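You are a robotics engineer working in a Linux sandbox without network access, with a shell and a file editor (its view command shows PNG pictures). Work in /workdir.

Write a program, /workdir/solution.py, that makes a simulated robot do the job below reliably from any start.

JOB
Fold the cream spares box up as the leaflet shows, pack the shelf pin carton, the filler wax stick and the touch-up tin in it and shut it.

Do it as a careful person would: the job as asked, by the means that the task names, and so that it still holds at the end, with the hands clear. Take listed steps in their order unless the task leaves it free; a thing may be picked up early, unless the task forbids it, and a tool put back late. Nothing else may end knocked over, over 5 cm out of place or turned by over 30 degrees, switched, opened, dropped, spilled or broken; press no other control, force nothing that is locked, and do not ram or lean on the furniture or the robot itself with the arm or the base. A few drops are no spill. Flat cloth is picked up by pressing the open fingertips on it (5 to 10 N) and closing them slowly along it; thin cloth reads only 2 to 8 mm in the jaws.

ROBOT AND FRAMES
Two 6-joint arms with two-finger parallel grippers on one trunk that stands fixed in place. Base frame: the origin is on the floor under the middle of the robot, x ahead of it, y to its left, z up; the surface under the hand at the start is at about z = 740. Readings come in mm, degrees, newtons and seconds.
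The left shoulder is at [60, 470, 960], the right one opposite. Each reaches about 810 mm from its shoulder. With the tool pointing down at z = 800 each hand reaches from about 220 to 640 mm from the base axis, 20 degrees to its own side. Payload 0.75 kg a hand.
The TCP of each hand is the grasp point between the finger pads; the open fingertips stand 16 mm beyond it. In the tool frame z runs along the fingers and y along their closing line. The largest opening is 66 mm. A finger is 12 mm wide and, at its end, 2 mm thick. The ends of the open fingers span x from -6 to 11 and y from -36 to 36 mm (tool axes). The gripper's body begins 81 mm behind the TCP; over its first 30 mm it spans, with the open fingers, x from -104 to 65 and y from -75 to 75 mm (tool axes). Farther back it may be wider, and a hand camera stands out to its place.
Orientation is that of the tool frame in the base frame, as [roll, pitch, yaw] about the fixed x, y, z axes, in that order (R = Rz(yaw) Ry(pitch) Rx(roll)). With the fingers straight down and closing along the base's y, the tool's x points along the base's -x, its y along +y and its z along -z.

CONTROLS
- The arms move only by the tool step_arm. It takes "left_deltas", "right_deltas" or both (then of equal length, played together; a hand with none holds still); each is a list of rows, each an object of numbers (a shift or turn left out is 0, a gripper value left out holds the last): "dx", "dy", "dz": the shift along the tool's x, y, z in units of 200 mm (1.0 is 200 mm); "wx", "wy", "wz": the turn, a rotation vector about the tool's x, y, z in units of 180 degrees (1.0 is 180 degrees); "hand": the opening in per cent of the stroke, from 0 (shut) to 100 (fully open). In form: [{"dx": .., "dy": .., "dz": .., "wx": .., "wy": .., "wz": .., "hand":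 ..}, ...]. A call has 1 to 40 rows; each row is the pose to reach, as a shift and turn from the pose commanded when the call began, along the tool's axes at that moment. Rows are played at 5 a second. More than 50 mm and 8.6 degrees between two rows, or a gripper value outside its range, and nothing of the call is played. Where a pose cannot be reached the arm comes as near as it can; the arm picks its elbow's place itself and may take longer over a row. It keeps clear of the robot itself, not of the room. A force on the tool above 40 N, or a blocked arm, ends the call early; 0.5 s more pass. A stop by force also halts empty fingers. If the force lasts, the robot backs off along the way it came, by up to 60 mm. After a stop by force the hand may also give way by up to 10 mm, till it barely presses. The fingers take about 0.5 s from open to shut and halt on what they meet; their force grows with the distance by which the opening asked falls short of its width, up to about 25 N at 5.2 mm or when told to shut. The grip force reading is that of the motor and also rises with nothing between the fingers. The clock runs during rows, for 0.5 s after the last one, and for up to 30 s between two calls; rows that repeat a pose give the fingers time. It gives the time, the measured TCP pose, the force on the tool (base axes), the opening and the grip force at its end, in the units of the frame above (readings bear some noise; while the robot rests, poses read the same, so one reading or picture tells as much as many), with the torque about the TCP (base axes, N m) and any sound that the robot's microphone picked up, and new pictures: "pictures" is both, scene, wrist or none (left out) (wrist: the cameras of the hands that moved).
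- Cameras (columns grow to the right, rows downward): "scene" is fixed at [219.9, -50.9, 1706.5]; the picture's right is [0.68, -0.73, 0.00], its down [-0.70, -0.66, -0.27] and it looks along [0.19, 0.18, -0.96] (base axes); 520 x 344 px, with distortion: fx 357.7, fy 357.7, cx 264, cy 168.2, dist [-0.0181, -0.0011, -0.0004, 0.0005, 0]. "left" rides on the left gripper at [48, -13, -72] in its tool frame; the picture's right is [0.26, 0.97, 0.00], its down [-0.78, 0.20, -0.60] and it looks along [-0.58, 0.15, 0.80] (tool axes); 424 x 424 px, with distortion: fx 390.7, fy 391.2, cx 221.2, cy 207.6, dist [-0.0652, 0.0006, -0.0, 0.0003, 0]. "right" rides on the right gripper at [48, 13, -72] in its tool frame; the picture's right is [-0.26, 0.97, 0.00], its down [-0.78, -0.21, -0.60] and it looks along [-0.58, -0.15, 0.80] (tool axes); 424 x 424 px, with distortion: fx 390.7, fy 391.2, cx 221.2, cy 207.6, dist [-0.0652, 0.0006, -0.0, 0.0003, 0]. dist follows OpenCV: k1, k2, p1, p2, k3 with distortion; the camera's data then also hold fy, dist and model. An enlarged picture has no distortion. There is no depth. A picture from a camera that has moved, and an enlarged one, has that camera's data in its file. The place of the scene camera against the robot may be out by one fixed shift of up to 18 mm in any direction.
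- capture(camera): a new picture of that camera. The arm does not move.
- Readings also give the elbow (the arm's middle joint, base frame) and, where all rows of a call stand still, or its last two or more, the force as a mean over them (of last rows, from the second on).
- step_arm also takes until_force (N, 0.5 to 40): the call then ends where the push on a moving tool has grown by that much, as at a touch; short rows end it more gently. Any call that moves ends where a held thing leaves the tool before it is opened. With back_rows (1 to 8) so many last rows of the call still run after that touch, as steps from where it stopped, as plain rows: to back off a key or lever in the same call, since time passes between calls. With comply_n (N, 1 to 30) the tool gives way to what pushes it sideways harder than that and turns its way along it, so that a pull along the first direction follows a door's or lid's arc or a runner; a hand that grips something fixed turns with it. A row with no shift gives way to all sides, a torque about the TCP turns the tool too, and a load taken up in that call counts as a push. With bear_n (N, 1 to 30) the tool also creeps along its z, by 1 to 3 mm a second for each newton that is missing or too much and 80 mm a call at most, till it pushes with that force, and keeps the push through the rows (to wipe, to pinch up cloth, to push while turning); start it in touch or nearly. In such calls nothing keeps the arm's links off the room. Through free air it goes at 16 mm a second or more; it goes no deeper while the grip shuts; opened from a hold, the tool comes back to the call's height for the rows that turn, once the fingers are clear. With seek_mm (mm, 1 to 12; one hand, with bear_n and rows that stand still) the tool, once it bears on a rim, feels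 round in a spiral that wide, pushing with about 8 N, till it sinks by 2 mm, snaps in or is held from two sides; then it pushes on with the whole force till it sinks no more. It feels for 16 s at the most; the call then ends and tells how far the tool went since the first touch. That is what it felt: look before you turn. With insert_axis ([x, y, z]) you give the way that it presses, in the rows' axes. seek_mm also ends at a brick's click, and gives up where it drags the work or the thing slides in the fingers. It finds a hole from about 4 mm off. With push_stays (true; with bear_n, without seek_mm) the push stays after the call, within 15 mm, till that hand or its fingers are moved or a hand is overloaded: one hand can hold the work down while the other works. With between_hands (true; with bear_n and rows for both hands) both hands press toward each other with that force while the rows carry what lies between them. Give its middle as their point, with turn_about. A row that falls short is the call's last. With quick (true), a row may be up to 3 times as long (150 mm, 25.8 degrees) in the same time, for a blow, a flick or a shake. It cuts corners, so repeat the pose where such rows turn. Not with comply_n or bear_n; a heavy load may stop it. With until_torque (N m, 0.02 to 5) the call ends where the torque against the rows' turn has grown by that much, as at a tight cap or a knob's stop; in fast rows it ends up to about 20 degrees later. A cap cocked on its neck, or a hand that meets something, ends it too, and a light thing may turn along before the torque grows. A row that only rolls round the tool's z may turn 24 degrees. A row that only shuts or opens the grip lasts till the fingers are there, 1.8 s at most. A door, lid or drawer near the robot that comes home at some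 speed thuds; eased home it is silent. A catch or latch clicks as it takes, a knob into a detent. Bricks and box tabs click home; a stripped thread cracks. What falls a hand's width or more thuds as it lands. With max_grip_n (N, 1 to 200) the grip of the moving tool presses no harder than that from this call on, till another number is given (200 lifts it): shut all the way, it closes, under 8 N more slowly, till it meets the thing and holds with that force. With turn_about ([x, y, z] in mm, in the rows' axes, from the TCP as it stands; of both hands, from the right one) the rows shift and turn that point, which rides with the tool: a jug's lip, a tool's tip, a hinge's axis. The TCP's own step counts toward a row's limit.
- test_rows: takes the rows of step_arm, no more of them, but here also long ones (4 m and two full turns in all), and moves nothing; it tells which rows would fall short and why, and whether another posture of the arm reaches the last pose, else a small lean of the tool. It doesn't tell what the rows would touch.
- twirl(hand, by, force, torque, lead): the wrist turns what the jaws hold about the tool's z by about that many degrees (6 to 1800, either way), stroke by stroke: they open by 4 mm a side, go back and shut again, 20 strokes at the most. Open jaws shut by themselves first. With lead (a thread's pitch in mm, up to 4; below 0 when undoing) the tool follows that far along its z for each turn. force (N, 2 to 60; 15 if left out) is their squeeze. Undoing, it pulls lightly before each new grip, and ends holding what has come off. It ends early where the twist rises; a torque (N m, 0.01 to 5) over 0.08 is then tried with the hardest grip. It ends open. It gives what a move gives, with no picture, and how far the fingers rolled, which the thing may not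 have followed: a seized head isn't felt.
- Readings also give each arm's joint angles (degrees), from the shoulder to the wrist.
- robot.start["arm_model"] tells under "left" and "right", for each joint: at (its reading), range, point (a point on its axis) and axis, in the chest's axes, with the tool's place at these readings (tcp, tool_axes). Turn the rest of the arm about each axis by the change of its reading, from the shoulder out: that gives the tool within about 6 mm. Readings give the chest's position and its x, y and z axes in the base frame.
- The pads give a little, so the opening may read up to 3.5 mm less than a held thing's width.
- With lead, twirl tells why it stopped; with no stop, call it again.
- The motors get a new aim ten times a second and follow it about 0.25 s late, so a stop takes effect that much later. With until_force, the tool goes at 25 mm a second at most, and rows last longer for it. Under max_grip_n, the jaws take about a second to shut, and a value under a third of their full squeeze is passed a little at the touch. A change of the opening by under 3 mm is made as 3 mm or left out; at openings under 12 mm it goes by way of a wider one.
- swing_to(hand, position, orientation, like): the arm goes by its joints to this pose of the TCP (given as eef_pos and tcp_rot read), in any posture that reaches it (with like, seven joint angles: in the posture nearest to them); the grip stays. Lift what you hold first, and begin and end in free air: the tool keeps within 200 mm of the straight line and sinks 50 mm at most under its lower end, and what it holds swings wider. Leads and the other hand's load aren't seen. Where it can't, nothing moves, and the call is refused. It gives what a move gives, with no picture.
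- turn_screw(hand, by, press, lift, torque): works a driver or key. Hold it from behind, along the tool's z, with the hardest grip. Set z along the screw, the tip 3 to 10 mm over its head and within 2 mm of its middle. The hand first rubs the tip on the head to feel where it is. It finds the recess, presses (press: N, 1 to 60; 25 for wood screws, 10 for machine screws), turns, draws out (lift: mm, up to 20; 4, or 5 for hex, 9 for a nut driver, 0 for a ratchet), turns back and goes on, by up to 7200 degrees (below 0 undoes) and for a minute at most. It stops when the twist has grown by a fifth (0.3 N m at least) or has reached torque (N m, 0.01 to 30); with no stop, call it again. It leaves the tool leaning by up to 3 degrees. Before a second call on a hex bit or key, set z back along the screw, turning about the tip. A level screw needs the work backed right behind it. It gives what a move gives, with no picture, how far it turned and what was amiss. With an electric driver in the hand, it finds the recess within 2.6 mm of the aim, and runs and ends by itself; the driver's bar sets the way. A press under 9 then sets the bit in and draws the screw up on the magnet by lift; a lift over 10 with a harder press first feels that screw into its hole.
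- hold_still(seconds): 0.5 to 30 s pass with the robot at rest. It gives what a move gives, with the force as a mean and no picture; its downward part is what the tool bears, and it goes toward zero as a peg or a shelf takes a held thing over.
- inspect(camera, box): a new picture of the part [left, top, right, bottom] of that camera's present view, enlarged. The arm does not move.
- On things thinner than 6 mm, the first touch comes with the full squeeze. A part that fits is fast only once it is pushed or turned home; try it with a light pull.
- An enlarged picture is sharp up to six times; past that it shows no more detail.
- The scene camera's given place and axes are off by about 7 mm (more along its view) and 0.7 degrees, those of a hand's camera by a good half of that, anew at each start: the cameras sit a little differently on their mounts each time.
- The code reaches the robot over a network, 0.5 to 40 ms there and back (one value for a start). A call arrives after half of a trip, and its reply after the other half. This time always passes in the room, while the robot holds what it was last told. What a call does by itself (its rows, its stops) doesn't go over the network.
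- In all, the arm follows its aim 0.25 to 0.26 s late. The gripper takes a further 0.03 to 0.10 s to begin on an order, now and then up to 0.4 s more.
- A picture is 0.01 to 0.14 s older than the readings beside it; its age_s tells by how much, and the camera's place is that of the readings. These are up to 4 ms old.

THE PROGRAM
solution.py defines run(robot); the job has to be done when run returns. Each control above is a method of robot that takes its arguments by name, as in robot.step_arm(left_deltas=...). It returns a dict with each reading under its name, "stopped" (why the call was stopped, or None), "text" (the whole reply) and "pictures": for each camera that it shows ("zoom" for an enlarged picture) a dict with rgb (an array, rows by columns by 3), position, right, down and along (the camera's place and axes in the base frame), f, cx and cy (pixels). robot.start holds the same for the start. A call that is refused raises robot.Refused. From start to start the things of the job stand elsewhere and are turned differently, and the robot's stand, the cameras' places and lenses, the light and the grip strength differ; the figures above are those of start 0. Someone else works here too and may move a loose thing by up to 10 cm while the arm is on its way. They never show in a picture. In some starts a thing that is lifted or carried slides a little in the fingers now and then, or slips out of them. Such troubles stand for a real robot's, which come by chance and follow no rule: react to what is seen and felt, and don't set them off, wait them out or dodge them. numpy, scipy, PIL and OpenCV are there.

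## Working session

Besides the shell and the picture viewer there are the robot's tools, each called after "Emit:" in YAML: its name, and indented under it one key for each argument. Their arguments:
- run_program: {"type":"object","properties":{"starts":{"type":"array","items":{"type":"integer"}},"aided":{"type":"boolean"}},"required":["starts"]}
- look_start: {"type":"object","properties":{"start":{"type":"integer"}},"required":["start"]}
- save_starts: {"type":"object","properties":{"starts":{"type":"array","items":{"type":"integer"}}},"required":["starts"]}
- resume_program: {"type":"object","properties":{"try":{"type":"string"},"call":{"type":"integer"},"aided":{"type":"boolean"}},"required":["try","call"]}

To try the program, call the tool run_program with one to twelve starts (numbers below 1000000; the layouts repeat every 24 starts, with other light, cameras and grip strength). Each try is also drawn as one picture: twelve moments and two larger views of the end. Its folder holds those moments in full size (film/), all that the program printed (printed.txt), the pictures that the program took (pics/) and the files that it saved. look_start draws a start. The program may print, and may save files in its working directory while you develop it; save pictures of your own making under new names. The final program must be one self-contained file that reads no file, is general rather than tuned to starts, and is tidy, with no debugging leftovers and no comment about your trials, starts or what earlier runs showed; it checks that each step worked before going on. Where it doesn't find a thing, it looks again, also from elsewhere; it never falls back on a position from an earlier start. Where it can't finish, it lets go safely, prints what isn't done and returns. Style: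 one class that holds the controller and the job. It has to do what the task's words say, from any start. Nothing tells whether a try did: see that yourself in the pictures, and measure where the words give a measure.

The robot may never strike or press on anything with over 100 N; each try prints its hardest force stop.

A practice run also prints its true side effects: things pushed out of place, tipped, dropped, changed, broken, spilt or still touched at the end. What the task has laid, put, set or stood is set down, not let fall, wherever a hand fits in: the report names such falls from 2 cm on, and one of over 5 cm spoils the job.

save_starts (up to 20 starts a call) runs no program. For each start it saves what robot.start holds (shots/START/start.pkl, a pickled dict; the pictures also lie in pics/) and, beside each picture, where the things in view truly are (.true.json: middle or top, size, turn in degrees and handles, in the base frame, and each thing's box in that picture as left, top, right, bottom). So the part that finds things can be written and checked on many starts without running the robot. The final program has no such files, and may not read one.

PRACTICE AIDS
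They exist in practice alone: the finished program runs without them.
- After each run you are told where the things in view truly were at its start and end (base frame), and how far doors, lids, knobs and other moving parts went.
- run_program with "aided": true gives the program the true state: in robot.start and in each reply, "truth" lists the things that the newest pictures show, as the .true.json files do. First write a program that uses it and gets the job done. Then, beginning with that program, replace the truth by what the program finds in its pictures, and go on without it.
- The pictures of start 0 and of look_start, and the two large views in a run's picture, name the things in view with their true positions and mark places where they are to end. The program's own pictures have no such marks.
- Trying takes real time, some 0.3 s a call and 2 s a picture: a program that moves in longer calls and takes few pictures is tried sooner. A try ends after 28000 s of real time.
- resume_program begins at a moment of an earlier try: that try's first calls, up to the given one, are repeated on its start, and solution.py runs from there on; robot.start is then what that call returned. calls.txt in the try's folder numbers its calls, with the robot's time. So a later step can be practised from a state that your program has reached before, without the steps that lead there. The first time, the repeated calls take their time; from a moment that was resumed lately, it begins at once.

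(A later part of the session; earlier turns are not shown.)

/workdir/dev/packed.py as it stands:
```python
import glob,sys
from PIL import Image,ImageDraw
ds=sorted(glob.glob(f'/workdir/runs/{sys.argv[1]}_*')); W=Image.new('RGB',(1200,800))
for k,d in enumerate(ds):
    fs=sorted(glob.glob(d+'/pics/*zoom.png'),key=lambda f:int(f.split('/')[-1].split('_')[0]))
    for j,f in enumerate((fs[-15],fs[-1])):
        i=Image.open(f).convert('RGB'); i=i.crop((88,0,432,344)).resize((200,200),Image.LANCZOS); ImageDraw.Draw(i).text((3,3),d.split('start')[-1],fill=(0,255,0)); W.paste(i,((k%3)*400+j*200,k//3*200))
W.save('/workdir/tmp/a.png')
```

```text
truly, parts that move: cream spares box right outer wall turns from 90 (shut) to 0 (open) degrees: -0 at the start, -0 to 90.5 on the way, 89.6 at the end; cream spares box right back ear turns from 90 (shut) to 0 (open) degrees: 0 at the start, 0 to 172 on the way, 90 at the end; cream spares box right wall top turns from 90 (shut) to 0 (open) degrees: 0 at the start, 0 to 97.9 on the way, 87 at the end; cream spares box right inner wall turns from 90 (shut) to 0 (open) degrees: 0 at the start, -0.1 to 108.4 on the way, 92.3 at the end; cream spares box right front ear turns from 90 (shut) to 0 (open) degrees: -0 at the start, -27.4 to 165.1 on the way, 90 at the end; cream spares box back wall turns from 90 (shut) to 0 (open) degrees: -0 at the start, -0 to 91.1 on the way, 91.1 at the end; cream spares box front wall turns from 90 (shut) to 0 (open) degrees: 0 at the start, 0 to 146.2 on the way, 89.3 at the end; cream spares box right lid wing turns from 90 (shut) to 0 (open) degrees: 0 at the start, 0 to 155.6 on the way, 92.3 at the end
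The box is folded, packed and shut.

start 48013: the program ran to its end; ended at 1383 s after 933 calls; force stops 0; side effects: none; picture: runs/106_start48013/film.png
truly, at the start (base frame, mm): cream spares box middle [249.0, -5.0, 741.0], turned -103.0 degrees; shelf pin carton middle [398.0, 201.0, 749.0], turned -136.0 degrees; cream spares box inside top [253.0, -6.0, 743.0], turned -103.0 degrees; filler wax stick middle [388.0, 337.0, 748.0], turned 40.0 degrees; touch-up tin middle [356.0, -356.0, 750.0], turned -173.0 degrees; cream spares box right back ear middle [305.0, -134.0, 741.0], turned to 0.0 degrees (shut 90.0, open 0.0); cream spares box left inner wall middle [291.0, 181.0, 741.0], turned to 0.0 degrees (shut 90.0, open 0.0); cream spares box back wall middle [331.0, -24.0, 741.0], turned to -0.0 degrees (shut 90.0, open 0.0); cream spares box right outer wall middle [221.0, -126.0, 741.0], turned to -0.0 degrees (shut 90.0, open 0.0); cream spares box left wall top middle [284.0, 149.0, 741.0], turned to 0.0 degrees (shut 90.0, open 0.0); cream spares box left outer wall middle [276.0, 116.0, 741.0], turned to -0.0 degrees (shut 90.0, open 0.0); cream spares box right wall top middle [214.0, -159.0, 741.0], turned to 0.0 degrees (shut 90.0, open 0.0); cream spares box left back ear middle [355.0, 87.0, 741.0], turned to 0.0 degrees (shut 90.0, open 0.0); cream spares box right lid wing middle [389.0, -144.0, 741.0], turned to 0.0 degrees (shut 90.0, open 0.0); cream spares box right inner wall middle [207.0, -192.0, 741.0], turned to 0.0 degrees (shut 90.0, open 0.0); cream spares box lid middle [412.0, -42.0, 741.0], turned to -0.0 degrees (shut 90.0, open 0.0)
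truly, at the end (base frame, mm): cream spares box middle [361.0, -5.0, 741.0], turned -92.0 degrees; cream spares box left wall top middle [364.0, 85.0, 803.0], turned to 87.4 degrees (shut 90.0, open 0.0); cream spares box right wall top middle [358.0, -95.0, 803.0], turned to 88.0 degrees (shut 90.0, open 0.0); cream spares box left outer wall middle [364.0, 88.0, 772.0], turned to 89.6 degrees (shut 90.0, open 0.0); cream spares box right outer wall middle [358.0, -99.0, 772.0], turned to 89.6 degrees (shut 90.0, open 0.0); cream spares box left inner wall middle [363.0, 81.0, 773.0], turned to 91.9 degrees (shut 90.0, open 0.0); cream spares box right inner wall middle [358.0, -91.0, 773.0], turned to 91.3 degrees (shut 90.0, open 0.0); cream spares box left lid wing middle [364.0, 76.0, 778.0], turned to 92.2 degrees (shut 90.0, open 0.0); cream spares box right lid wing middle [359.0, -87.0, 778.0], turned to 91.5 degrees (shut 90.0, open 0.0); cream spares box lid middle [361.0, -5.0, 800.0], turned to 91.5 degrees (shut 90.0, open 0.0); cream spares box back wall middle [414.0, -7.0, 772.0], turned to 91.1 degrees (shut 90.0, open 0.0); leaflet middle [695.0, -151.0, 873.0], turned -89.0 degrees; cream spares box front wall middle [306.0, -3.0, 772.0], turned to 89.4 degrees (shut 90.0, open 0.0); cream spares box tuck flap middle [309.0, -4.0, 771.0], turned to 88.1 degrees (shut 90.0, open 0.0)
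truly, parts that move: cream spares box right back ear turns from 90 (shut) to 0 (open) degrees: 0 at the start, 0 to 172 on the way, 90 at the end; cream spares box left inner wall turns from 90 (shut) to 0 (open) degrees: 0 at the start, 0 to 110.1 on the way, 91.9 at the end; cream spares box back wall turns from 90 (shut) to 0 (open) degrees: -0 at the start, -0 to 91.1 on the way, 91.1 at the end; cream spares box right outer wall turns from 90 (shut) to 0 (open) degrees: -0 at the start, -0 to 90.4 on the way, 89.6 at the end; cream spares box left wall top turns from 90 (shut) to 0 (open) degrees: 0 at the start, 0 to 89.8 on the way, 87.4 at the end; cream spares box left outer wall turns from 90 (shut) to 0 (open) degrees: -0 at the start, -0 to 92 on the way, 89.6 at the end; cream spares box right wall top turns from 90 (shut) to 0 (open) degrees: 0 at the start, 0 to 98.4 on the way, 88 at the end; cream spares box left back ear turns from 90 (shut) to 0 (open) degrees: 0 at the start, 0 to 172 on the way, 89.5 at the end
The box is folded, packed and shut.

start 48014: the program ran to its end; ended at 1434 s after 990 calls; force stops 0; side effects: none; picture: runs/106_start48014/film.png
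truly, at the start (base frame, mm): cream spares box middle [332.0, 31.0, 741.0], turned -101.0 degrees; shelf pin carton middle [470.0, 247.0, 749.0], turned 134.0 degrees; cream spares box inside top [336.0, 30.0, 743.0], turned -101.0 degrees; filler wax stick middle [643.0, 289.0, 748.0], turned -113.0 degrees; touch-up tin middle [561.0, -172.0, 750.0], turned 103.0 degrees; cream spares box right outer wall middle [309.0, -91.0, 741.0], turned to -0.0 degrees (shut 90.0, open 0.0); cream spares box right wall top middle [302.0, -124.0, 741.0], turned to 0.0 degrees (shut 90.0, open 0.0); cream spares box right inner wall middle [296.0, -157.0, 741.0], turned to 0.0 degrees (shut 90.0, open 0.0); cream spares box right back ear middle [392.0, -97.0, 741.0], turned to 0.0 degrees (shut 90.0, open 0.0); cream spares box right front ear middle [229.0, -65.0, 741.0], turned to -0.0 degrees (shut 90.0, open 0.0); cream spares box right lid wing middle [477.0, -104.0, 741.0], turned to 0.0 degrees (shut 90.0, open 0.0); cream spares box back wall middle [416.0, 15.0, 741.0], turned to -0.0 degrees (shut 90.0, open 0.0); cream spares box left inner wall middle [369.0, 219.0, 741.0], turned to 0.0 degrees (shut 90.0, open 0.0); cream spares box left wall top middle [363.0, 186.0, 741.0], turned to 0.0 degrees (shut 90.0, open 0.0); cream spares box front wall middle [250.0, 47.0, 741.0], turned to -0.0 degrees (shut 90.0, open 0.0); cream spares box left outer wall middle [356.0, 153.0, 741.0], turned to -0.0 degrees (shut 90.0, open 0.0)
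truly, at the end (base frame, mm): cream spares box middle [344.0, 0.0, 741.0], turned -91.0 degrees; cream spares box left wall top middle [345.0, 90.0, 803.0], turned to 86.2 degrees (shut 90.0, open 0.0); cream spares box right wall top middle [343.0, -90.0, 803.0], turned to 86.2 degrees (shut 90.0, open 0.0); cream spares box left outer wall middle [345.0, 93.0, 772.0], turned to 89.6 degrees (shut 90.0, open 0.0); cream spares box right outer wall middle [343.0, -94.0, 772.0], turned to 89.6 degrees (shut 90.0, open 0.0); cream spares box left inner wall middle [345.0, 86.0, 773.0], turned to 93.1 degrees (shut 90.0, open 0.0); cream spares box left lid wing middle [346.0, 81.0, 778.0], turned to 91.9 degrees (shut 90.0, open 0.0); cream spares box left front ear middle [315.0, 90.0, 771.0], turned to 89.5 degrees (shut 90.0, open 0.0); cream spares box right inner wall middle [343.0, -87.0, 773.0], turned to 93.1 degrees (shut 90.0, open 0.0); cream spares box right lid wing middle [344.0, -81.0, 778.0], turned to 93.2 degrees (shut 90.0, open 0.0); cream spares box right front ear middle [312.0, -90.0, 771.0], turned to 90.0 degrees (shut 90.0, open 0.0); cream spares box lid middle [345.0, 0.0, 800.0], turned to 91.5 degrees (shut 90.0, open 0.0); cream spares box back wall middle [398.0, -1.0, 772.0], turned to 91.0 degrees (shut 90.0, open 0.0); cream spares box tuck flap middle [293.0, 0.0, 771.0], turned to 88.1 degrees (shut 90.0, open 0.0); cream spares box front wall middle [290.0, 1.0, 772.0], turned to 89.3 degrees (shut 90.0, open 0.0)
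truly, parts that move: cream spares box right outer wall turns from 90 (shut) to 0 (open) degrees: -0 at the start, -0 to 90.4 on the way, 89.6 at the end; cream spares box right wall top turns from 90 (shut) to 0 (open) degrees: 0 at the start, -0.1 to 94.5 on the way, 86.2 at the end; cream spares box right inner wall turns from 90 (shut) to 0 (open) degrees: 0 at the start, 0 to 109.3 on the way, 93.1 at the end; cream spares box right back ear turns from 90 (shut) to 0 (open) degrees: 0 at the start, 0 to 172 on the way, 90.1 at the end; cream spares box right front ear turns from 90 (shut) to 0 (open) degrees: -0 at the start, -26.6 to 165.8 on the way, 90 at the end; cream spares box right lid wing turns from 90 (shut) to 0 (open) degrees: 0 at the start, 0 to 156.8 on the way, 93.2 at the end; cream spares box back wall turns from 90 (shut) to 0 (open) degrees: -0 at the start, -0 to 91.1 on the way, 91 at the end; cream spares box left inner wall turns from 90 (shut) to 0 (open) degrees: 0 at the start, 0 to 109.8 on the way, 93.1 at the end
The box is folded, packed and shut.

start 48015: the program ran to its end; ended at 1443 s after 977 calls; force stops 0; side effects: none; picture: runs/106_start48015/film.png
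truly, at the start (base frame, mm): cream spares box middle [328.0, -24.0, 741.0], turned -96.0 degrees; shelf pin carton middle [366.0, 278.0, 749.0], turned -131.0 degrees; cream spares box inside top [332.0, -24.0, 743.0], turned -96.0 degrees; filler wax stick middle [473.0, 204.0, 748.0], turned 13.0 degrees; touch-up tin middle [400.0, -280.0, 750.0], turned -66.0 degrees; cream spares box right outer wall middle [315.0, -147.0, 741.0], turned to -0.0 degrees (shut 90.0, open 0.0); cream spares box right wall top middle [312.0, -181.0, 741.0], turned to 0.0 degrees (shut 90.0, open 0.0); cream spares box right back ear middle [399.0, -145.0, 741.0], turned to 0.0 degrees (shut 90.0, open 0.0); cream spares box right inner wall middle [309.0, -214.0, 741.0], turned to 0.0 degrees (shut 90.0, open 0.0); cream spares box right front ear middle [234.0, -129.0, 741.0], turned to -0.0 degrees (shut 90.0, open 0.0); cream spares box left inner wall middle [347.0, 166.0, 741.0], turned to 0.0 degrees (shut 90.0, open 0.0); cream spares box left wall top middle [344.0, 133.0, 741.0], turned to 0.0 degrees (shut 90.0, open 0.0); cream spares box back wall middle [412.0, -32.0, 741.0], turned to -0.0 degrees (shut 90.0, open 0.0); cream spares box left outer wall middle [340.0, 100.0, 741.0], turned to -0.0 degrees (shut 90.0, open 0.0); cream spares box left front ear middle [256.0, 98.0, 741.0], turned to -0.0 degrees (shut 90.0, open 0.0); cream spares box front wall middle [244.0, -15.0, 741.0], turned to -0.0 degrees (shut 90.0, open 0.0)
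truly, at the end (base frame, mm): cream spares box middle [346.0, 9.0, 742.0], turned -94.0 degrees; cream spares box left wall top middle [352.0, 99.0, 803.0], turned to 87.2 degrees (shut 90.0, open 0.0); cream spares box right wall top middle [340.0, -81.0, 802.0], turned to 94.9 degrees (shut 90.0, open 0.0); cream spares box left outer wall middle [352.0, 102.0, 772.0], turned to 89.6 degrees (shut 90.0, open 0.0); cream spares box left inner wall middle [352.0, 95.0, 773.0], turned to 92.1 degrees (shut 90.0, open 0.0); cream spares box left lid wing middle [353.0, 90.0, 778.0], turned to 90.8 degrees (shut 90.0, open 0.0); cream spares box right outer wall middle [340.0, -84.0, 772.0], turned to 89.6 degrees (shut 90.0, open 0.0); cream spares box right inner wall middle [341.0, -78.0, 772.0], turned to 85.4 degrees (shut 90.0, open 0.0); cream spares box right lid wing middle [342.0, -73.0, 778.0], turned to 91.3 degrees (shut 90.0, open 0.0); cream spares box right front ear middle [310.0, -79.0, 771.0], turned to 89.5 degrees (shut 90.0, open 0.0); cream spares box lid middle [347.0, 9.0, 800.0], turned to 91.4 degrees (shut 90.0, open 0.0); cream spares box back wall middle [400.0, 5.0, 772.0], turned to 91.1 degrees (shut 90.0, open 0.0); cream spares box front wall middle [292.0, 12.0, 772.0], turned to 89.3 degrees (shut 90.0, open 0.0); cream spares box tuck flap middle [295.0, 12.0, 771.0], turned to 88.1 degrees (shut 90.0, open 0.0)
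truly, parts that move: cream spares box right outer wall turns from 90 (shut) to 0 (open) degrees: -0 at the start, -0 to 90.4 on the way, 89.6 at the end; cream spares box right wall top turns from 90 (shut) to 0 (open) degrees: 0 at the start, -0.1 to 98.2 on the way, 94.9 at the end; cream spares box right back ear turns from 90 (shut) to 0 (open) degrees: 0 at the start, -0.1 to 172 on the way, 89.7 at the end; cream spares box right inner wall turns from 90 (shut) to 0 (open) degrees: 0 at the start, 0 to 108.7 on the way, 85.4 at the end; cream spares box right front ear turns from 90 (shut) to 0 (open) degrees: -0 at the start, -23.5 to 165.2 on the way, 89.5 at the end; cream spares box left inner wall turns from 90 (shut) to 0 (open) degrees: 0 at the start, 0 to 109.9 on the way, 92.1 at the end; cream spares box left wall top turns from 90 (shut) to 0 (open) degrees: 0 at the start, 0 to 95.4 on the way, 87.2 at the end; cream spares box back wall turns from 90 (shut) to 0 (open) degrees: -0 at the start, -0 to 91.1 on the way, 91.1 at the end
The box is folded, packed and shut.

start 48016: the program ran to its end; ended at 1386 s after 915 calls; force stops 0; side effects: none; picture: runs/106_start48016/film.png
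truly, at the start (base frame, mm): cream spares box middle [379.0, 48.0, 741.0], turned -99.0 degrees; shelf pin carton middle [356.0, 321.0, 749.0], turned -143.0 degrees; cream spares box inside top [383.0, 47.0, 743.0], turned -99.0 degrees; filler wax stick middle [278.0, 464.0, 748.0], turned 107.0 degrees; touch-up tin middle [564.0, -249.0, 750.0], turned -11.0 degrees; cream spares box left inner wall middle [407.0, 237.0, 741.0], turned to 0.0 degrees (shut 90.0, open 0.0); cream spares box left wall top middle [402.0, 204.0, 741.0], turned to 0.0 degrees (shut 90.0, open 0.0); cream spares box right front ear middle [280.0, -52.0, 741.0], turned to -0.0 degrees (shut 90.0, open 0.0); cream spares box left outer wall middle [397.0, 170.0, 741.0], turned to -0.0 degrees (shut 90.0, open 0.0); cream spares box front wall middle [295.0, 60.0, 741.0], turned to 0.0 degrees (shut 90.0, open 0.0); cream spares box right outer wall middle [360.0, -75.0, 741.0], turned to -0.0 degrees (shut 90.0, open 0.0); cream spares box right wall top middle [355.0, -108.0, 741.0], turned to 0.0 degrees (shut 90.0, open 0.0); cream spares box left front ear middle [313.0, 172.0, 741.0], turned to -0.0 degrees (shut 90.0, open 0.0); cream spares box left back ear middle [478.0, 148.0, 741.0], turned to 0.0 degrees (shut 90.0, open 0.0); cream spares box right inner wall middle [350.0, -141.0, 741.0], turned to 0.0 degrees (shut 90.0, open 0.0); cream spares box right back ear middle [444.0, -77.0, 741.0], turned to 0.0 degrees (shut 90.0, open 0.0)
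truly, at the end (base frame, mm): cream spares box middle [340.0, -3.0, 741.0], turned -90.0 degrees; cream spares box right wall top middle [339.0, -93.0, 803.0], turned to 88.7 degrees (shut 90.0, open 0.0); cream spares box left wall top middle [340.0, 87.0, 803.0], turned to 87.6 degrees (shut 90.0, open 0.0); cream spares box right outer wall middle [339.0, -97.0, 772.0], turned to 89.6 degrees (shut 90.0, open 0.0); cream spares box left outer wall middle [340.0, 90.0, 772.0], turned to 89.6 degrees (shut 90.0, open 0.0); cream spares box right inner wall middle [339.0, -89.0, 773.0], turned to 90.6 degrees (shut 90.0, open 0.0); cream spares box left inner wall middle [340.0, 83.0, 773.0], turned to 91.7 degrees (shut 90.0, open 0.0); cream spares box right lid wing middle [341.0, -84.0, 778.0], turned to 91.9 degrees (shut 90.0, open 0.0); cream spares box left lid wing middle [341.0, 78.0, 778.0], turned to 92.1 degrees (shut 90.0, open 0.0); cream spares box left front ear middle [310.0, 87.0, 771.0], turned to 89.5 degrees (shut 90.0, open 0.0); cream spares box right front ear middle [309.0, -93.0, 771.0], turned to 90.0 degrees (shut 90.0, open 0.0); cream spares box lid middle [340.0, -3.0, 800.0], turned to 91.5 degrees (shut 90.0, open 0.0); cream spares box back wall middle [393.0, -3.0, 772.0], turned to 91.1 degrees (shut 90.0, open 0.0); cream spares box tuck flap middle [289.0, -3.0, 771.0], turned to 88.1 degrees (shut 90.0, open 0.0); cream spares box front wall middle [286.0, -3.0, 772.0], turned to 89.3 degrees (shut 90.0, open 0.0)
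truly, parts that move: cream spares box left inner wall turns from 90 (shut) to 0 (open) degrees: 0 at the start, 0 to 108.1 on the way, 91.7 at the end; cream spares box left wall top turns from 90 (shut) to 0 (open) degrees: 0 at the start, 0 to 97.6 on the way, 87.6 at the end; cream spares box right front ear turns from 90 (shut) to 0 (open) degrees: -0 at the start, -25.5 to 166 on the way, 90 at the end; cream spares box left outer wall turns from 90 (shut) to 0 (open) degrees: -0 at the start, -0.1 to 90.9 on the way, 89.6 at the end; cream spares box front wall turns from 90 (shut) to 0 (open) degrees: 0 at the start, 0 to 145.6 on the way, 89.3 at the end; cream spares box right outer wall turns from 90 (shut) to 0 (open) degrees: -0 at the start, -0 to 90.4 on the way, 89.6 at the end; cream spares box right wall top turns from 90 (shut) to 0 (open) degrees: 0 at the start, 0 to 98.1 on the way, 88.7 at the end; cream spares box left front ear turns from 90 (shut) to 0 (open) degrees: -0 at the start, -25.5 to 168.6 on the way, 89.5 at the end
The box is folded, packed and shut.

start 48017: the program ran to its end; ended at 1344 s after 901 calls; force stops 0; side effects: none; picture: runs/106_start48017/film.png
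truly, at the start (base frame, mm): cream spares box middle [308.0, 145.0, 741.0], turned -68.0 degrees; shelf pin carton middle [466.0, 371.0, 749.0], turned 169.0 degrees; cream spares box inside top [312.0, 146.0, 743.0], turned -68.0 degrees; filler wax stick middle [572.0, 372.0, 748.0], turned 31.0 degrees; touch-up tin middle [354.0, -212.0, 750.0], turned 73.0 degrees; cream spares box right front ear middle [274.0, 8.0, 741.0], turned to -0.0 degrees (shut 90.0, open 0.0); cream spares box right outer wall middle [355.0, 30.0, 741.0], turned to -0.0 degrees (shut 90.0, open 0.0); cream spares box front wall middle [230.0, 113.0, 741.0], turned to 0.0 degrees (shut 90.0, open 0.0); cream spares box right wall top middle [367.0, -1.0, 741.0], turned to 0.0 degrees (shut 90.0, open 0.0); cream spares box right inner wall middle [380.0, -32.0, 741.0], turned to 0.0 degrees (shut 90.0, open 0.0); cream spares box right back ear middle [428.0, 71.0, 741.0], turned to 0.0 degrees (shut 90.0, open 0.0); cream spares box back wall middle [386.0, 177.0, 741.0], turned to -0.0 degrees (shut 90.0, open 0.0); cream spares box left lid wing middle [424.0, 305.0, 741.0], turned to 0.0 degrees (shut 90.0, open 0.0); cream spares box left back ear middle [342.0, 281.0, 741.0], turned to 0.0 degrees (shut 90.0, open 0.0); cream spares box left front ear middle [188.0, 219.0, 741.0], turned to -0.0 degrees (shut 90.0, open 0.0); cream spares box left inner wall middle [236.0, 322.0, 741.0], turned to 0.0 degrees (shut 90.0, open 0.0)
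truly, at the end (base frame, mm): cream spares box middle [343.0, 3.0, 741.0], turned -92.0 degrees; cream spares box left wall top middle [346.0, 93.0, 803.0], turned to 87.0 degrees (shut 90.0, open 0.0); cream spares box right wall top middle [339.0, -88.0, 803.0], turned to 87.6 degrees (shut 90.0, open 0.0); cream spares box left outer wall middle [346.0, 96.0, 772.0], turned to 89.6 degrees (shut 90.0, open 0.0); cream spares box left inner wall middle [346.0, 89.0, 773.0], turned to 92.3 degrees (shut 90.0, open 0.0); cream spares box left lid wing middle [347.0, 84.0, 778.0], turned to 92.1 degrees (shut 90.0, open 0.0); cream spares box left front ear middle [316.0, 94.0, 771.0], turned to 89.5 degrees (shut 90.0, open 0.0); cream spares box right outer wall middle [339.0, -91.0, 772.0], turned to 89.6 degrees (shut 90.0, open 0.0); cream spares box right inner wall middle [339.0, -84.0, 773.0], turned to 91.7 degrees (shut 90.0, open 0.0); cream spares box right lid wing middle [340.0, -79.0, 778.0], turned to 91.5 degrees (shut 90.0, open 0.0); cream spares box right front ear middle [308.0, -86.0, 771.0], turned to 90.0 degrees (shut 90.0, open 0.0); cream spares box lid middle [343.0, 3.0, 800.0], turned to 91.4 degrees (shut 90.0, open 0.0); cream spares box back wall middle [396.0, 0.0, 772.0], turned to 91.1 degrees (shut 90.0, open 0.0); cream spares box tuck flap middle [291.0, 5.0, 771.0], turned to 88.2 degrees (shut 90.0, open 0.0); cream spares box front wall middle [288.0, 5.0, 772.0], turned to 89.3 degrees (shut 90.0, open 0.0)
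truly, parts that move: cream spares box right front ear turns from 90 (shut) to 0 (open) degrees: -0 at the start, -27.9 to 165.9 on the way, 90 at the end; cream spares box right outer wall turns from 90 (shut) to 0 (open) degrees: -0 at the start, -0 to 90.4 on the way, 89.6 at the end; cream spares box front wall turns from 90 (shut) to 0 (open) degrees: 0 at the start, 0 to 146.9 on the way, 89.3 at the end; cream spares box right wall top turns from 90 (shut) to 0 (open) degrees: 0 at the start, 0 to 98.2 on the way, 87.6 at the end; cream spares box right inner wall turns from 90 (shut) to 0 (open) degrees: 0 at the start, -0.1 to 106.5 on the way, 91.7 at the end; cream spares box right back ear turns from 90 (shut) to 0 (open) degrees: 0 at the start, 0 to 172 on the way, 90.1 at the end; cream spares box back wall turns from 90 (shut) to 0 (open) degrees: -0 at the start, -0 to 91.1 on the way, 91.1 at the end; cream spares box left lid wing turns from 90 (shut) to 0 (open) degrees: 0 at the start, 0 to 155.4 on the way, 92.1 at the end
The box is folded, packed and shut.

start 48018: the program ran to its end; ended at 1415 s after 962 calls; force stops 0; side effects: none; picture: runs/106_start48018/film.png
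truly, at the start (base frame, mm): cream spares box middle [371.0, -6.0, 741.0], turned -90.0 degrees; shelf pin carton middle [312.0, 276.0, 749.0], turned -107.0 degrees; cream spares box inside top [375.0, -6.0, 743.0], turned -90.0 degrees; filler wax stick middle [486.0, 245.0, 748.0], turned 90.0 degrees; touch-up tin middle [296.0, -285.0, 750.0], turned 113.0 degrees; cream spares box right wall top middle [370.0, -164.0, 741.0], turned to 0.0 degrees (shut 90.0, open 0.0); cream spares box right outer wall middle [370.0, -130.0, 741.0], turned to -0.0 degrees (shut 90.0, open 0.0); cream spares box right inner wall middle [370.0, -197.0, 741.0], turned to 0.0 degrees (shut 90.0, open 0.0); cream spares box right back ear middle [453.0, -120.0, 741.0], turned to 0.0 degrees (shut 90.0, open 0.0); cream spares box right front ear middle [287.0, -119.0, 741.0], turned to -0.0 degrees (shut 90.0, open 0.0); cream spares box left front ear middle [288.0, 108.0, 741.0], turned to -0.0 degrees (shut 90.0, open 0.0); cream spares box left wall top middle [371.0, 152.0, 741.0], turned to 0.0 degrees (shut 90.0, open 0.0); cream spares box left outer wall middle [371.0, 118.0, 741.0], turned to -0.0 degrees (shut 90.0, open 0.0); cream spares box left inner wall middle [371.0, 185.0, 741.0], turned to 0.0 degrees (shut 90.0, open 0.0); cream spares box right lid wing middle [538.0, -111.0, 741.0], turned to 0.0 degrees (shut 90.0, open 0.0); cream spares box back wall middle [455.0, -6.0, 741.0], turned to -0.0 degrees (shut 90.0, open 0.0)
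truly, at the end (base frame, mm): cream spares box middle [338.0, 6.0, 741.0], turned -93.0 degrees; cream spares box left wall top middle [343.0, 96.0, 803.0], turned to 85.6 degrees (shut 90.0, open 0.0); cream spares box right wall top middle [333.0, -84.0, 803.0], turned to 87.9 degrees (shut 90.0, open 0.0); cream spares box left outer wall middle [343.0, 99.0, 772.0], turned to 89.6 degrees (shut 90.0, open 0.0); cream spares box right outer wall middle [333.0, -87.0, 772.0], turned to 89.6 degrees (shut 90.0, open 0.0); cream spares box left inner wall middle [343.0, 92.0, 773.0], turned to 93.7 degrees (shut 90.0, open 0.0); cream spares box left lid wing middle [344.0, 87.0, 778.0], turned to 91.4 degrees (shut 90.0, open 0.0); cream spares box right inner wall middle [333.0, -80.0, 773.0], turned to 91.5 degrees (shut 90.0, open 0.0); cream spares box right lid wing middle [334.0, -75.0, 778.0], turned to 93.6 degrees (shut 90.0, open 0.0); cream spares box right front ear middle [302.0, -82.0, 771.0], turned to 90.0 degrees (shut 90.0, open 0.0); cream spares box lid middle [338.0, 6.0, 800.0], turned to 91.5 degrees (shut 90.0, open 0.0); cream spares box back wall middle [391.0, 3.0, 772.0], turned to 91.1 degrees (shut 90.0, open 0.0); cream spares box front wall middle [284.0, 9.0, 772.0], turned to 89.3 degrees (shut 90.0, open 0.0); cream spares box tuck flap middle [287.0, 9.0, 771.0], turned to 88.1 degrees (shut 90.0, open 0.0)
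truly, parts that move: cream spares box right wall top turns from 90 (shut) to 0 (open) degrees: 0 at the start, 0 to 98.4 on the way, 87.9 at the end; cream spares box right outer wall turns from 90 (shut) to 0 (open) degrees: -0 at the start, -0 to 90.5 on the way, 89.6 at the end; cream spares box right inner wall turns from 90 (shut) to 0 (open) degrees: 0 at the start, 0 to 108.5 on the way, 91.5 at the end; cream spares box right back ear turns from 90 (shut) to 0 (open) degrees: 0 at the start, 0 to 172 on the way, 90 at the end; cream spares box right front ear turns from 90 (shut) to 0 (open) degrees: -0 at the start, -26.2 to 165.2 on the way, 90 at the end; cream spares box left front ear turns from 90 (shut) to 0 (open) degrees: -0 at the start, -26.2 to 166.4 on the way, 89.5 at the end; cream spares box left wall top turns from 90 (shut) to 0 (open) degrees: 0 at the start, 0 to 89.3 on the way, 85.6 at the end; cream spares box left outer wall turns from 90 (shut) to 0 (open) degrees: -0 at the start, -0.1 to 91.6 on the way, 89.6 at the end
The box is folded, packed and shut.

start 48019: the program ran to its end; ended at 1384 s after 962 calls; force stops 0; side effects: none; picture: runs/106_start48019/film.png
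truly, at the start (base frame, mm): cream spares box middle [351.0, -137.0, 741.0], turned -94.0 degrees; shelf pin carton middle [322.0, 257.0, 749.0], turned 22.0 degrees; cream spares box inside top [355.0, -137.0, 743.0], turned -94.0 degrees; filler wax stick middle [484.0, 173.0, 748.0], turned 98.0 degrees; touch-up tin middle [396.0, -415.0, 750.0], turned 165.0 degrees; cream spares box right outer wall middle [342.0, -261.0, 741.0], turned to -0.0 degrees (shut 90.0, open 0.0); cream spares box left inner wall middle [365.0, 54.0, 741.0], turned to 0.0 degrees (shut 90.0, open 0.0); cream spares box right wall top middle [339.0, -294.0, 741.0], turned to 0.0 degrees (shut 90.0, open 0.0); cream spares box left wall top middle [363.0, 20.0, 741.0], turned to 0.0 degrees (shut 90.0, open 0.0); cream spares box right front ear middle [260.0, -244.0, 741.0], turned to -0.0 degrees (shut 90.0, open 0.0); cream spares box right back ear middle [425.0, -257.0, 741.0], turned to 0.0 degrees (shut 90.0, open 0.0); cream spares box right inner wall middle [337.0, -328.0, 741.0], turned to 0.0 degrees (shut 90.0, open 0.0); cream spares box left outer wall middle [360.0, -13.0, 741.0], turned to -0.0 degrees (shut 90.0, open 0.0); cream spares box left front ear middle [277.0, -17.0, 741.0], turned to -0.0 degrees (shut 90.0, open 0.0); cream spares box front wall middle [267.0, -131.0, 741.0], turned to 0.0 degrees (shut 90.0, open 0.0); cream spares box back wall middle [435.0, -143.0, 741.0], turned to -0.0 degrees (shut 90.0, open 0.0)
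truly, at the end (base frame, mm): cream spares box middle [345.0, -4.0, 741.0], turned -91.0 degrees; cream spares box right wall top middle [343.0, -94.0, 803.0], turned to 87.3 degrees (shut 90.0, open 0.0); cream spares box left wall top middle [347.0, 87.0, 803.0], turned to 87.3 degrees (shut 90.0, open 0.0); cream spares box right outer wall middle [343.0, -97.0, 772.0], turned to 89.6 degrees (shut 90.0, open 0.0); cream spares box left outer wall middle [347.0, 90.0, 772.0], turned to 89.6 degrees (shut 90.0, open 0.0); cream spares box right inner wall middle [343.0, -90.0, 773.0], turned to 92.0 degrees (shut 90.0, open 0.0); cream spares box right lid wing middle [344.0, -85.0, 778.0], turned to 92.6 degrees (shut 90.0, open 0.0); cream spares box left inner wall middle [347.0, 83.0, 773.0], turned to 92.0 degrees (shut 90.0, open 0.0); cream spares box left lid wing middle [348.0, 78.0, 778.0], turned to 92.3 degrees (shut 90.0, open 0.0); cream spares box right front ear middle [312.0, -93.0, 771.0], turned to 89.7 degrees (shut 90.0, open 0.0); cream spares box lid middle [346.0, -4.0, 800.0], turned to 91.5 degrees (shut 90.0, open 0.0); cream spares box back wall middle [399.0, -5.0, 772.0], turned to 91.1 degrees (shut 90.0, open 0.0); cream spares box front wall middle [291.0, -2.0, 772.0], turned to 89.3 degrees (shut 90.0, open 0.0); cream spares box tuck flap middle [294.0, -2.0, 771.0], turned to 88.1 degrees (shut 90.0, open 0.0); leaflet middle [754.0, -173.0, 873.0], turned -83.0 degrees
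truly, parts that move: cream spares box right outer wall turns from 90 (shut) to 0 (open) degrees: -0 at the start, -0 to 90.4 on the way, 89.6 at the end; cream spares box left inner wall turns from 90 (shut) to 0 (open) degrees: 0 at the start, 0 to 109.6 on the way, 92 at the end; cream spares box right wall top turns from 90 (shut) to 0 (open) degrees: 0 at the start, 0 to 98.1 on the way, 87.3 at the end; cream spares box left wall top turns from 90 (shut) to 0 (open) degrees: 0 at the start, 0 to 94.1 on the way, 87.3 at the end; cream spares box right front ear turns from 90 (shut) to 0 (open) degrees: -0 at the start, -27.6 to 163.1 on the way, 89.7 at the end; cream spares box right back ear turns from 90 (shut) to 0 (open) degrees: 0 at the start, -0.1 to 172 on the way, 89.9 at the end; cream spares box right inner wall turns from 90 (shut) to 0 (open) degrees: 0 at the start, 0 to 109.1 on the way, 92 at the end; cream spares box left outer wall turns from 90 (shut) to 0 (open) degrees: -0 at the start, -0.1 to 91.3 on the way, 89.6 at the end
The box is folded, packed and shut.

start 48020: the program ran to its end; ended at 1413 s after 947 calls; force stops 0; side effects: none; picture: runs/106_start48020/film.png
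truly, at the start (base frame, mm): cream spares box middle [246.0, 10.0, 741.0], turned -118.0 degrees; shelf pin carton middle [506.0, 189.0, 749.0], turned 130.0 degrees; cream spares box inside top [250.0, 8.0, 743.0], turned -118.0 degrees; filler wax stick middle [452.0, 386.0, 748.0], turned 103.0 degrees; touch-up tin middle [384.0, -285.0, 750.0], turned -67.0 degrees; cream spares box back wall middle [321.0, -30.0, 741.0], turned to -0.0 degrees (shut 90.0, open 0.0); cream spares box lid middle [394.0, -69.0, 741.0], turned to -0.0 degrees (shut 90.0, open 0.0); cream spares box right lid wing middle [346.0, -161.0, 741.0], turned to 0.0 degrees (shut 90.0, open 0.0); cream spares box right back ear middle [267.0, -130.0, 741.0], turned to 0.0 degrees (shut 90.0, open 0.0); cream spares box tuck flap middle [464.0, -106.0, 741.0], turned to -0.0 degrees (shut 90.0, open 0.0); cream spares box left lid wing middle [444.0, 23.0, 741.0], turned to 0.0 degrees (shut 90.0, open 0.0); cream spares box left inner wall middle [336.0, 179.0, 741.0], turned to 0.0 degrees (shut 90.0, open 0.0); cream spares box left back ear middle [373.0, 71.0, 741.0], turned to 0.0 degrees (shut 90.0, open 0.0); cream spares box left wall top middle [321.0, 149.0, 741.0], turned to 0.0 degrees (shut 90.0, open 0.0); cream spares box right outer wall middle [188.0, -100.0, 741.0], turned to -0.0 degrees (shut 90.0, open 0.0); cream spares box left outer wall middle [305.0, 119.0, 741.0], turned to -0.0 degrees (shut 90.0, open 0.0)
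truly, at the end (base frame, mm): cream spares box middle [346.0, 2.0, 741.0], turned -93.0 degrees; cream spares box left wall top middle [351.0, 92.0, 803.0], turned to 87.4 degrees (shut 90.0, open 0.0); cream spares box right wall top middle [341.0, -88.0, 803.0], turned to 87.8 degrees (shut 90.0, open 0.0); cream spares box left outer wall middle [352.0, 96.0, 772.0], turned to 89.6 degrees (shut 90.0, open 0.0); cream spares box left inner wall middle [351.0, 89.0, 773.0], turned to 91.9 degrees (shut 90.0, open 0.0); cream spares box left lid wing middle [352.0, 84.0, 778.0], turned to 91.5 degrees (shut 90.0, open 0.0); cream spares box right outer wall middle [340.0, -91.0, 772.0], turned to 89.6 degrees (shut 90.0, open 0.0); cream spares box right inner wall middle [341.0, -84.0, 773.0], turned to 91.5 degrees (shut 90.0, open 0.0); cream spares box right lid wing middle [342.0, -79.0, 778.0], turned to 92.2 degrees (shut 90.0, open 0.0); cream spares box right front ear middle [310.0, -86.0, 771.0], turned to 90.0 degrees (shut 90.0, open 0.0); cream spares box lid middle [346.0, 2.0, 800.0], turned to 91.5 degrees (shut 90.0, open 0.0); cream spares box back wall middle [399.0, -1.0, 772.0], turned to 91.0 degrees (shut 90.0, open 0.0); cream spares box front wall middle [292.0, 6.0, 772.0], turned to 89.3 degrees (shut 90.0, open 0.0); cream spares box tuck flap middle [295.0, 5.0, 771.0], turned to 88.1 degrees (shut 90.0, open 0.0)
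truly, parts that move: cream spares box back wall turns from 90 (shut) to 0 (open) degrees: -0 at the start, -0 to 91.1 on the way, 91 at the end; cream spares box lid turns from 90 (shut) to 0 (open) degrees: -0 at the start, -1.4 to 91.5 on the way, 91.5 at the end; cream spares box right lid wing turns from 90 (shut) to 0 (open) degrees: 0 at the start, 0 to 155.3 on the way, 92.2 at the end; cream spares box right back ear turns from 90 (shut) to 0 (open) degrees: 0 at the start, 0 to 172 on the way, 90 at the end; cream spares box tuck flap turns from 90 (shut) to 0 (open) degrees: -0 at the start, -0.3 to 116 on the way, 88.1 at the end; cream spares box left lid wing turns from 90 (shut) to 0 (open) degrees: 0 at the start, 0 to 154.2 on the way, 91.5 at the end; cream spares box left inner wall turns from 90 (shut) to 0 (open) degrees: 0 at the start, 0 to 110 on the way, 91.9 at the end; cream spares box left back ear turns from 90 (shut) to 0 (open) degrees: 0 at the start, 0 to 172 on the way, 89.5 at the end
The box is folded, packed and shut.

start 48021: the program ran to its end; ended at 1366 s after 932 calls; force stops 0; side effects: none; picture: runs/106_start48021/film.png
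truly, at the start (base frame, mm): cream spares box middle [298.0, 11.0, 741.0], turned -67.0 degrees; shelf pin carton middle [244.0, 342.0, 749.0], turned -59.0 degrees; cream spares box inside top [301.0, 13.0, 743.0], turned -67.0 degrees; filler wax stick middle [484.0, 272.0, 748.0], turned 101.0 degrees; touch-up tin middle [423.0, -237.0, 750.0], turned -69.0 degrees; cream spares box right outer wall middle [346.0, -103.0, 741.0], turned to -0.0 degrees (shut 90.0, open 0.0); cream spares box right back ear middle [418.0, -62.0, 741.0], turned to 0.0 degrees (shut 90.0, open 0.0); cream spares box right wall top middle [359.0, -135.0, 741.0], turned to 0.0 degrees (shut 90.0, open 0.0); cream spares box right front ear middle [265.0, -126.0, 741.0], turned to -0.0 degrees (shut 90.0, open 0.0); cream spares box back wall middle [376.0, 44.0, 741.0], turned to -0.0 degrees (shut 90.0, open 0.0); cream spares box right inner wall middle [371.0, -165.0, 741.0], turned to 0.0 degrees (shut 90.0, open 0.0); cream spares box front wall middle [220.0, -21.0, 741.0], turned to 0.0 degrees (shut 90.0, open 0.0); cream spares box right lid wing middle [493.0, -20.0, 741.0], turned to 0.0 degrees (shut 90.0, open 0.0); cream spares box lid middle [452.0, 76.0, 741.0], turned to -0.0 degrees (shut 90.0, open 0.0); cream spares box left back ear middle [331.0, 148.0, 741.0], turned to 0.0 degrees (shut 90.0, open 0.0); cream spares box left outer wall middle [250.0, 125.0, 741.0], turned to -0.0 degrees (shut 90.0, open 0.0)
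truly, at the end (base frame, mm): cream spares box middle [345.0, 6.0, 741.0], turned -93.0 degrees; cream spares box left wall top middle [350.0, 96.0, 803.0], turned to 86.7 degrees (shut 90.0, open 0.0); cream spares box right wall top middle [341.0, -84.0, 803.0], turned to 89.4 degrees (shut 90.0, open 0.0); cream spares box left outer wall middle [350.0, 100.0, 772.0], turned to 89.6 degrees (shut 90.0, open 0.0); cream spares box left inner wall middle [349.0, 93.0, 773.0], turned to 92.7 degrees (shut 90.0, open 0.0); cream spares box left lid wing middle [350.0, 87.0, 778.0], turned to 92.0 degrees (shut 90.0, open 0.0); cream spares box left front ear middle [319.0, 98.0, 771.0], turned to 89.5 degrees (shut 90.0, open 0.0); cream spares box right outer wall middle [341.0, -87.0, 772.0], turned to 89.6 degrees (shut 90.0, open 0.0); cream spares box right inner wall middle [341.0, -80.0, 773.0], turned to 89.9 degrees (shut 90.0, open 0.0); cream spares box right lid wing middle [343.0, -75.0, 778.0], turned to 91.9 degrees (shut 90.0, open 0.0); cream spares box lid middle [346.0, 6.0, 800.0], turned to 91.5 degrees (shut 90.0, open 0.0); cream spares box back wall middle [399.0, 4.0, 772.0], turned to 91.0 degrees (shut 90.0, open 0.0); cream spares box tuck flap middle [294.0, 9.0, 771.0], turned to 88.1 degrees (shut 90.0, open 0.0); cream spares box front wall middle [291.0, 9.0, 772.0], turned to 89.3 degrees (shut 90.0, open 0.0); leaflet middle [696.0, -52.0, 873.0], turned -85.0 degrees
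truly, parts that move: cream spares box right outer wall turns from 90 (shut) to 0 (open) degrees: -0 at the start, -0 to 90.4 on the way, 89.6 at the end; cream spares box right back ear turns from 90 (shut) to 0 (open) degrees: 0 at the start, 0 to 172 on the way, 90 at the end; cream spares box right wall top turns from 90 (shut) to 0 (open) degrees: 0 at the start, 0 to 98.2 on the way, 89.4 at the end; cream spares box right front ear turns from 90 (shut) to 0 (open) degrees: -0 at the start, -26.2 to 164.4 on the way, 90 at the end; cream spares box back wall turns from 90 (shut) to 0 (open) degrees: -0 at the start, -0 to 91.1 on the way, 91 at the end; cream spares box right inner wall turns from 90 (shut) to 0 (open) degrees: 0 at the start, 0 to 107.3 on the way, 89.9 at the end; cream spares box front wall turns from 90 (shut) to 0 (open) degrees: 0 at the start, 0 to 145.8 on the way, 89.3 at the end; cream spares box right lid wing turns from 90 (shut) to 0 (open) degrees: 0 at the start, 0 to 154.9 on the way, 91.9 at the end
The box is folded, packed and shut.
```

```bash
cd /workdir; cmp solution.py dev/final_106.py && echo same; cd dev; python packed.py 106
```

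```text
same
```

View /workdir/tmp/a.png

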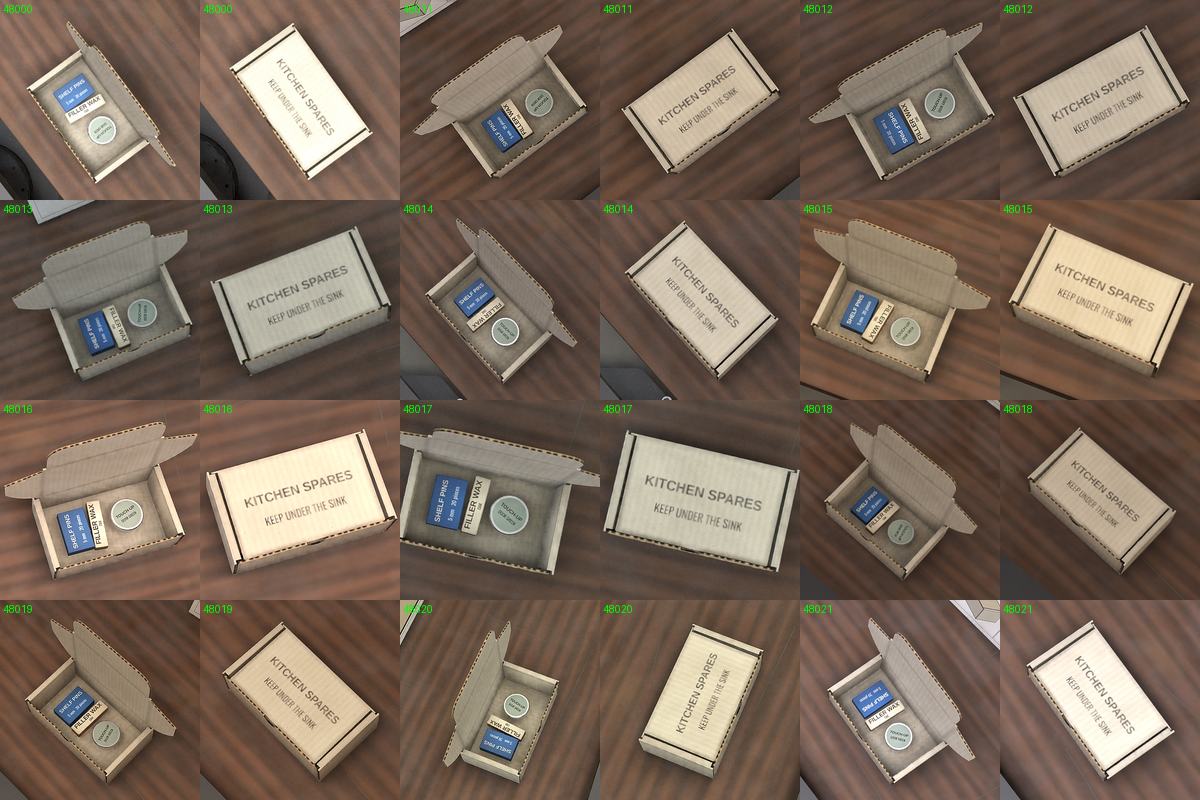

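```bash
cd /workdir && cmp solution.py dev/final_106.py && echo same && wc -l solution.py && grep -nE "open\(|imwrite|pickle|truth|np\.save|np\.load" solution.py; sed -n 1,60p solution.py
```

```text
same
1615 solution.py
"""Folds the spares box from its flat blank, packs the carton, the wax stick and the tin in it, and shuts it.

Units are mm, degrees and newtons; poses are 4 x 4 matrices. The box's frame lies under the middle of its base,
with u to its right, v toward its lid and w up.
"""
import re
from contextlib import contextmanager, suppress
from functools import partial
from itertools import combinations, product

import cv2
import numpy as np
from scipy.ndimage import map_coordinates
from scipy.optimize import least_squares
from scipy.spatial import cKDTree
from scipy.spatial.transform import Rotation

inv = np.linalg.inv
norm = np.linalg.norm
SIDE = {"left": -1, "right": 1}
OTHER = {"left": "right", "right": "left"}
TABLE = 740.0
CARD = 2.8
X, Y, Z = np.eye(3)


def vec(*values):
    return np.array(values, float)


def unit(v):
    return np.asarray(v, float) / norm(v)


def turn(axis, degrees):
    x, y, z = unit(axis)
    k = np.array([[0, -z, y], [z, 0, -x], [-y, x, 0]])
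    a = np.radians(degrees)
    return np.eye(3) + np.sin(a) * k + (1 - np.cos(a)) * k @ k


def rotvec(matrix):
    return Rotation.from_matrix(matrix).as_rotvec(degrees=True)


def axes(z, x):
    """The rotation with this z axis whose x axis lies nearest to x."""
    z = unit(z)
    x = unit(np.asarray(x, float) - z * np.dot(x, z))
    return np.c_[x, np.cross(z, x), z]


def pose(position=(0, 0, 0), rotation=np.eye(3)):
    t = np.eye(4)
    t[:3, :3], t[:3, 3] = rotation, position
    return t


def apply(t, points):
    return np.asarray(points, float) @ t[:3, :3].T + t[:3, 3]
```

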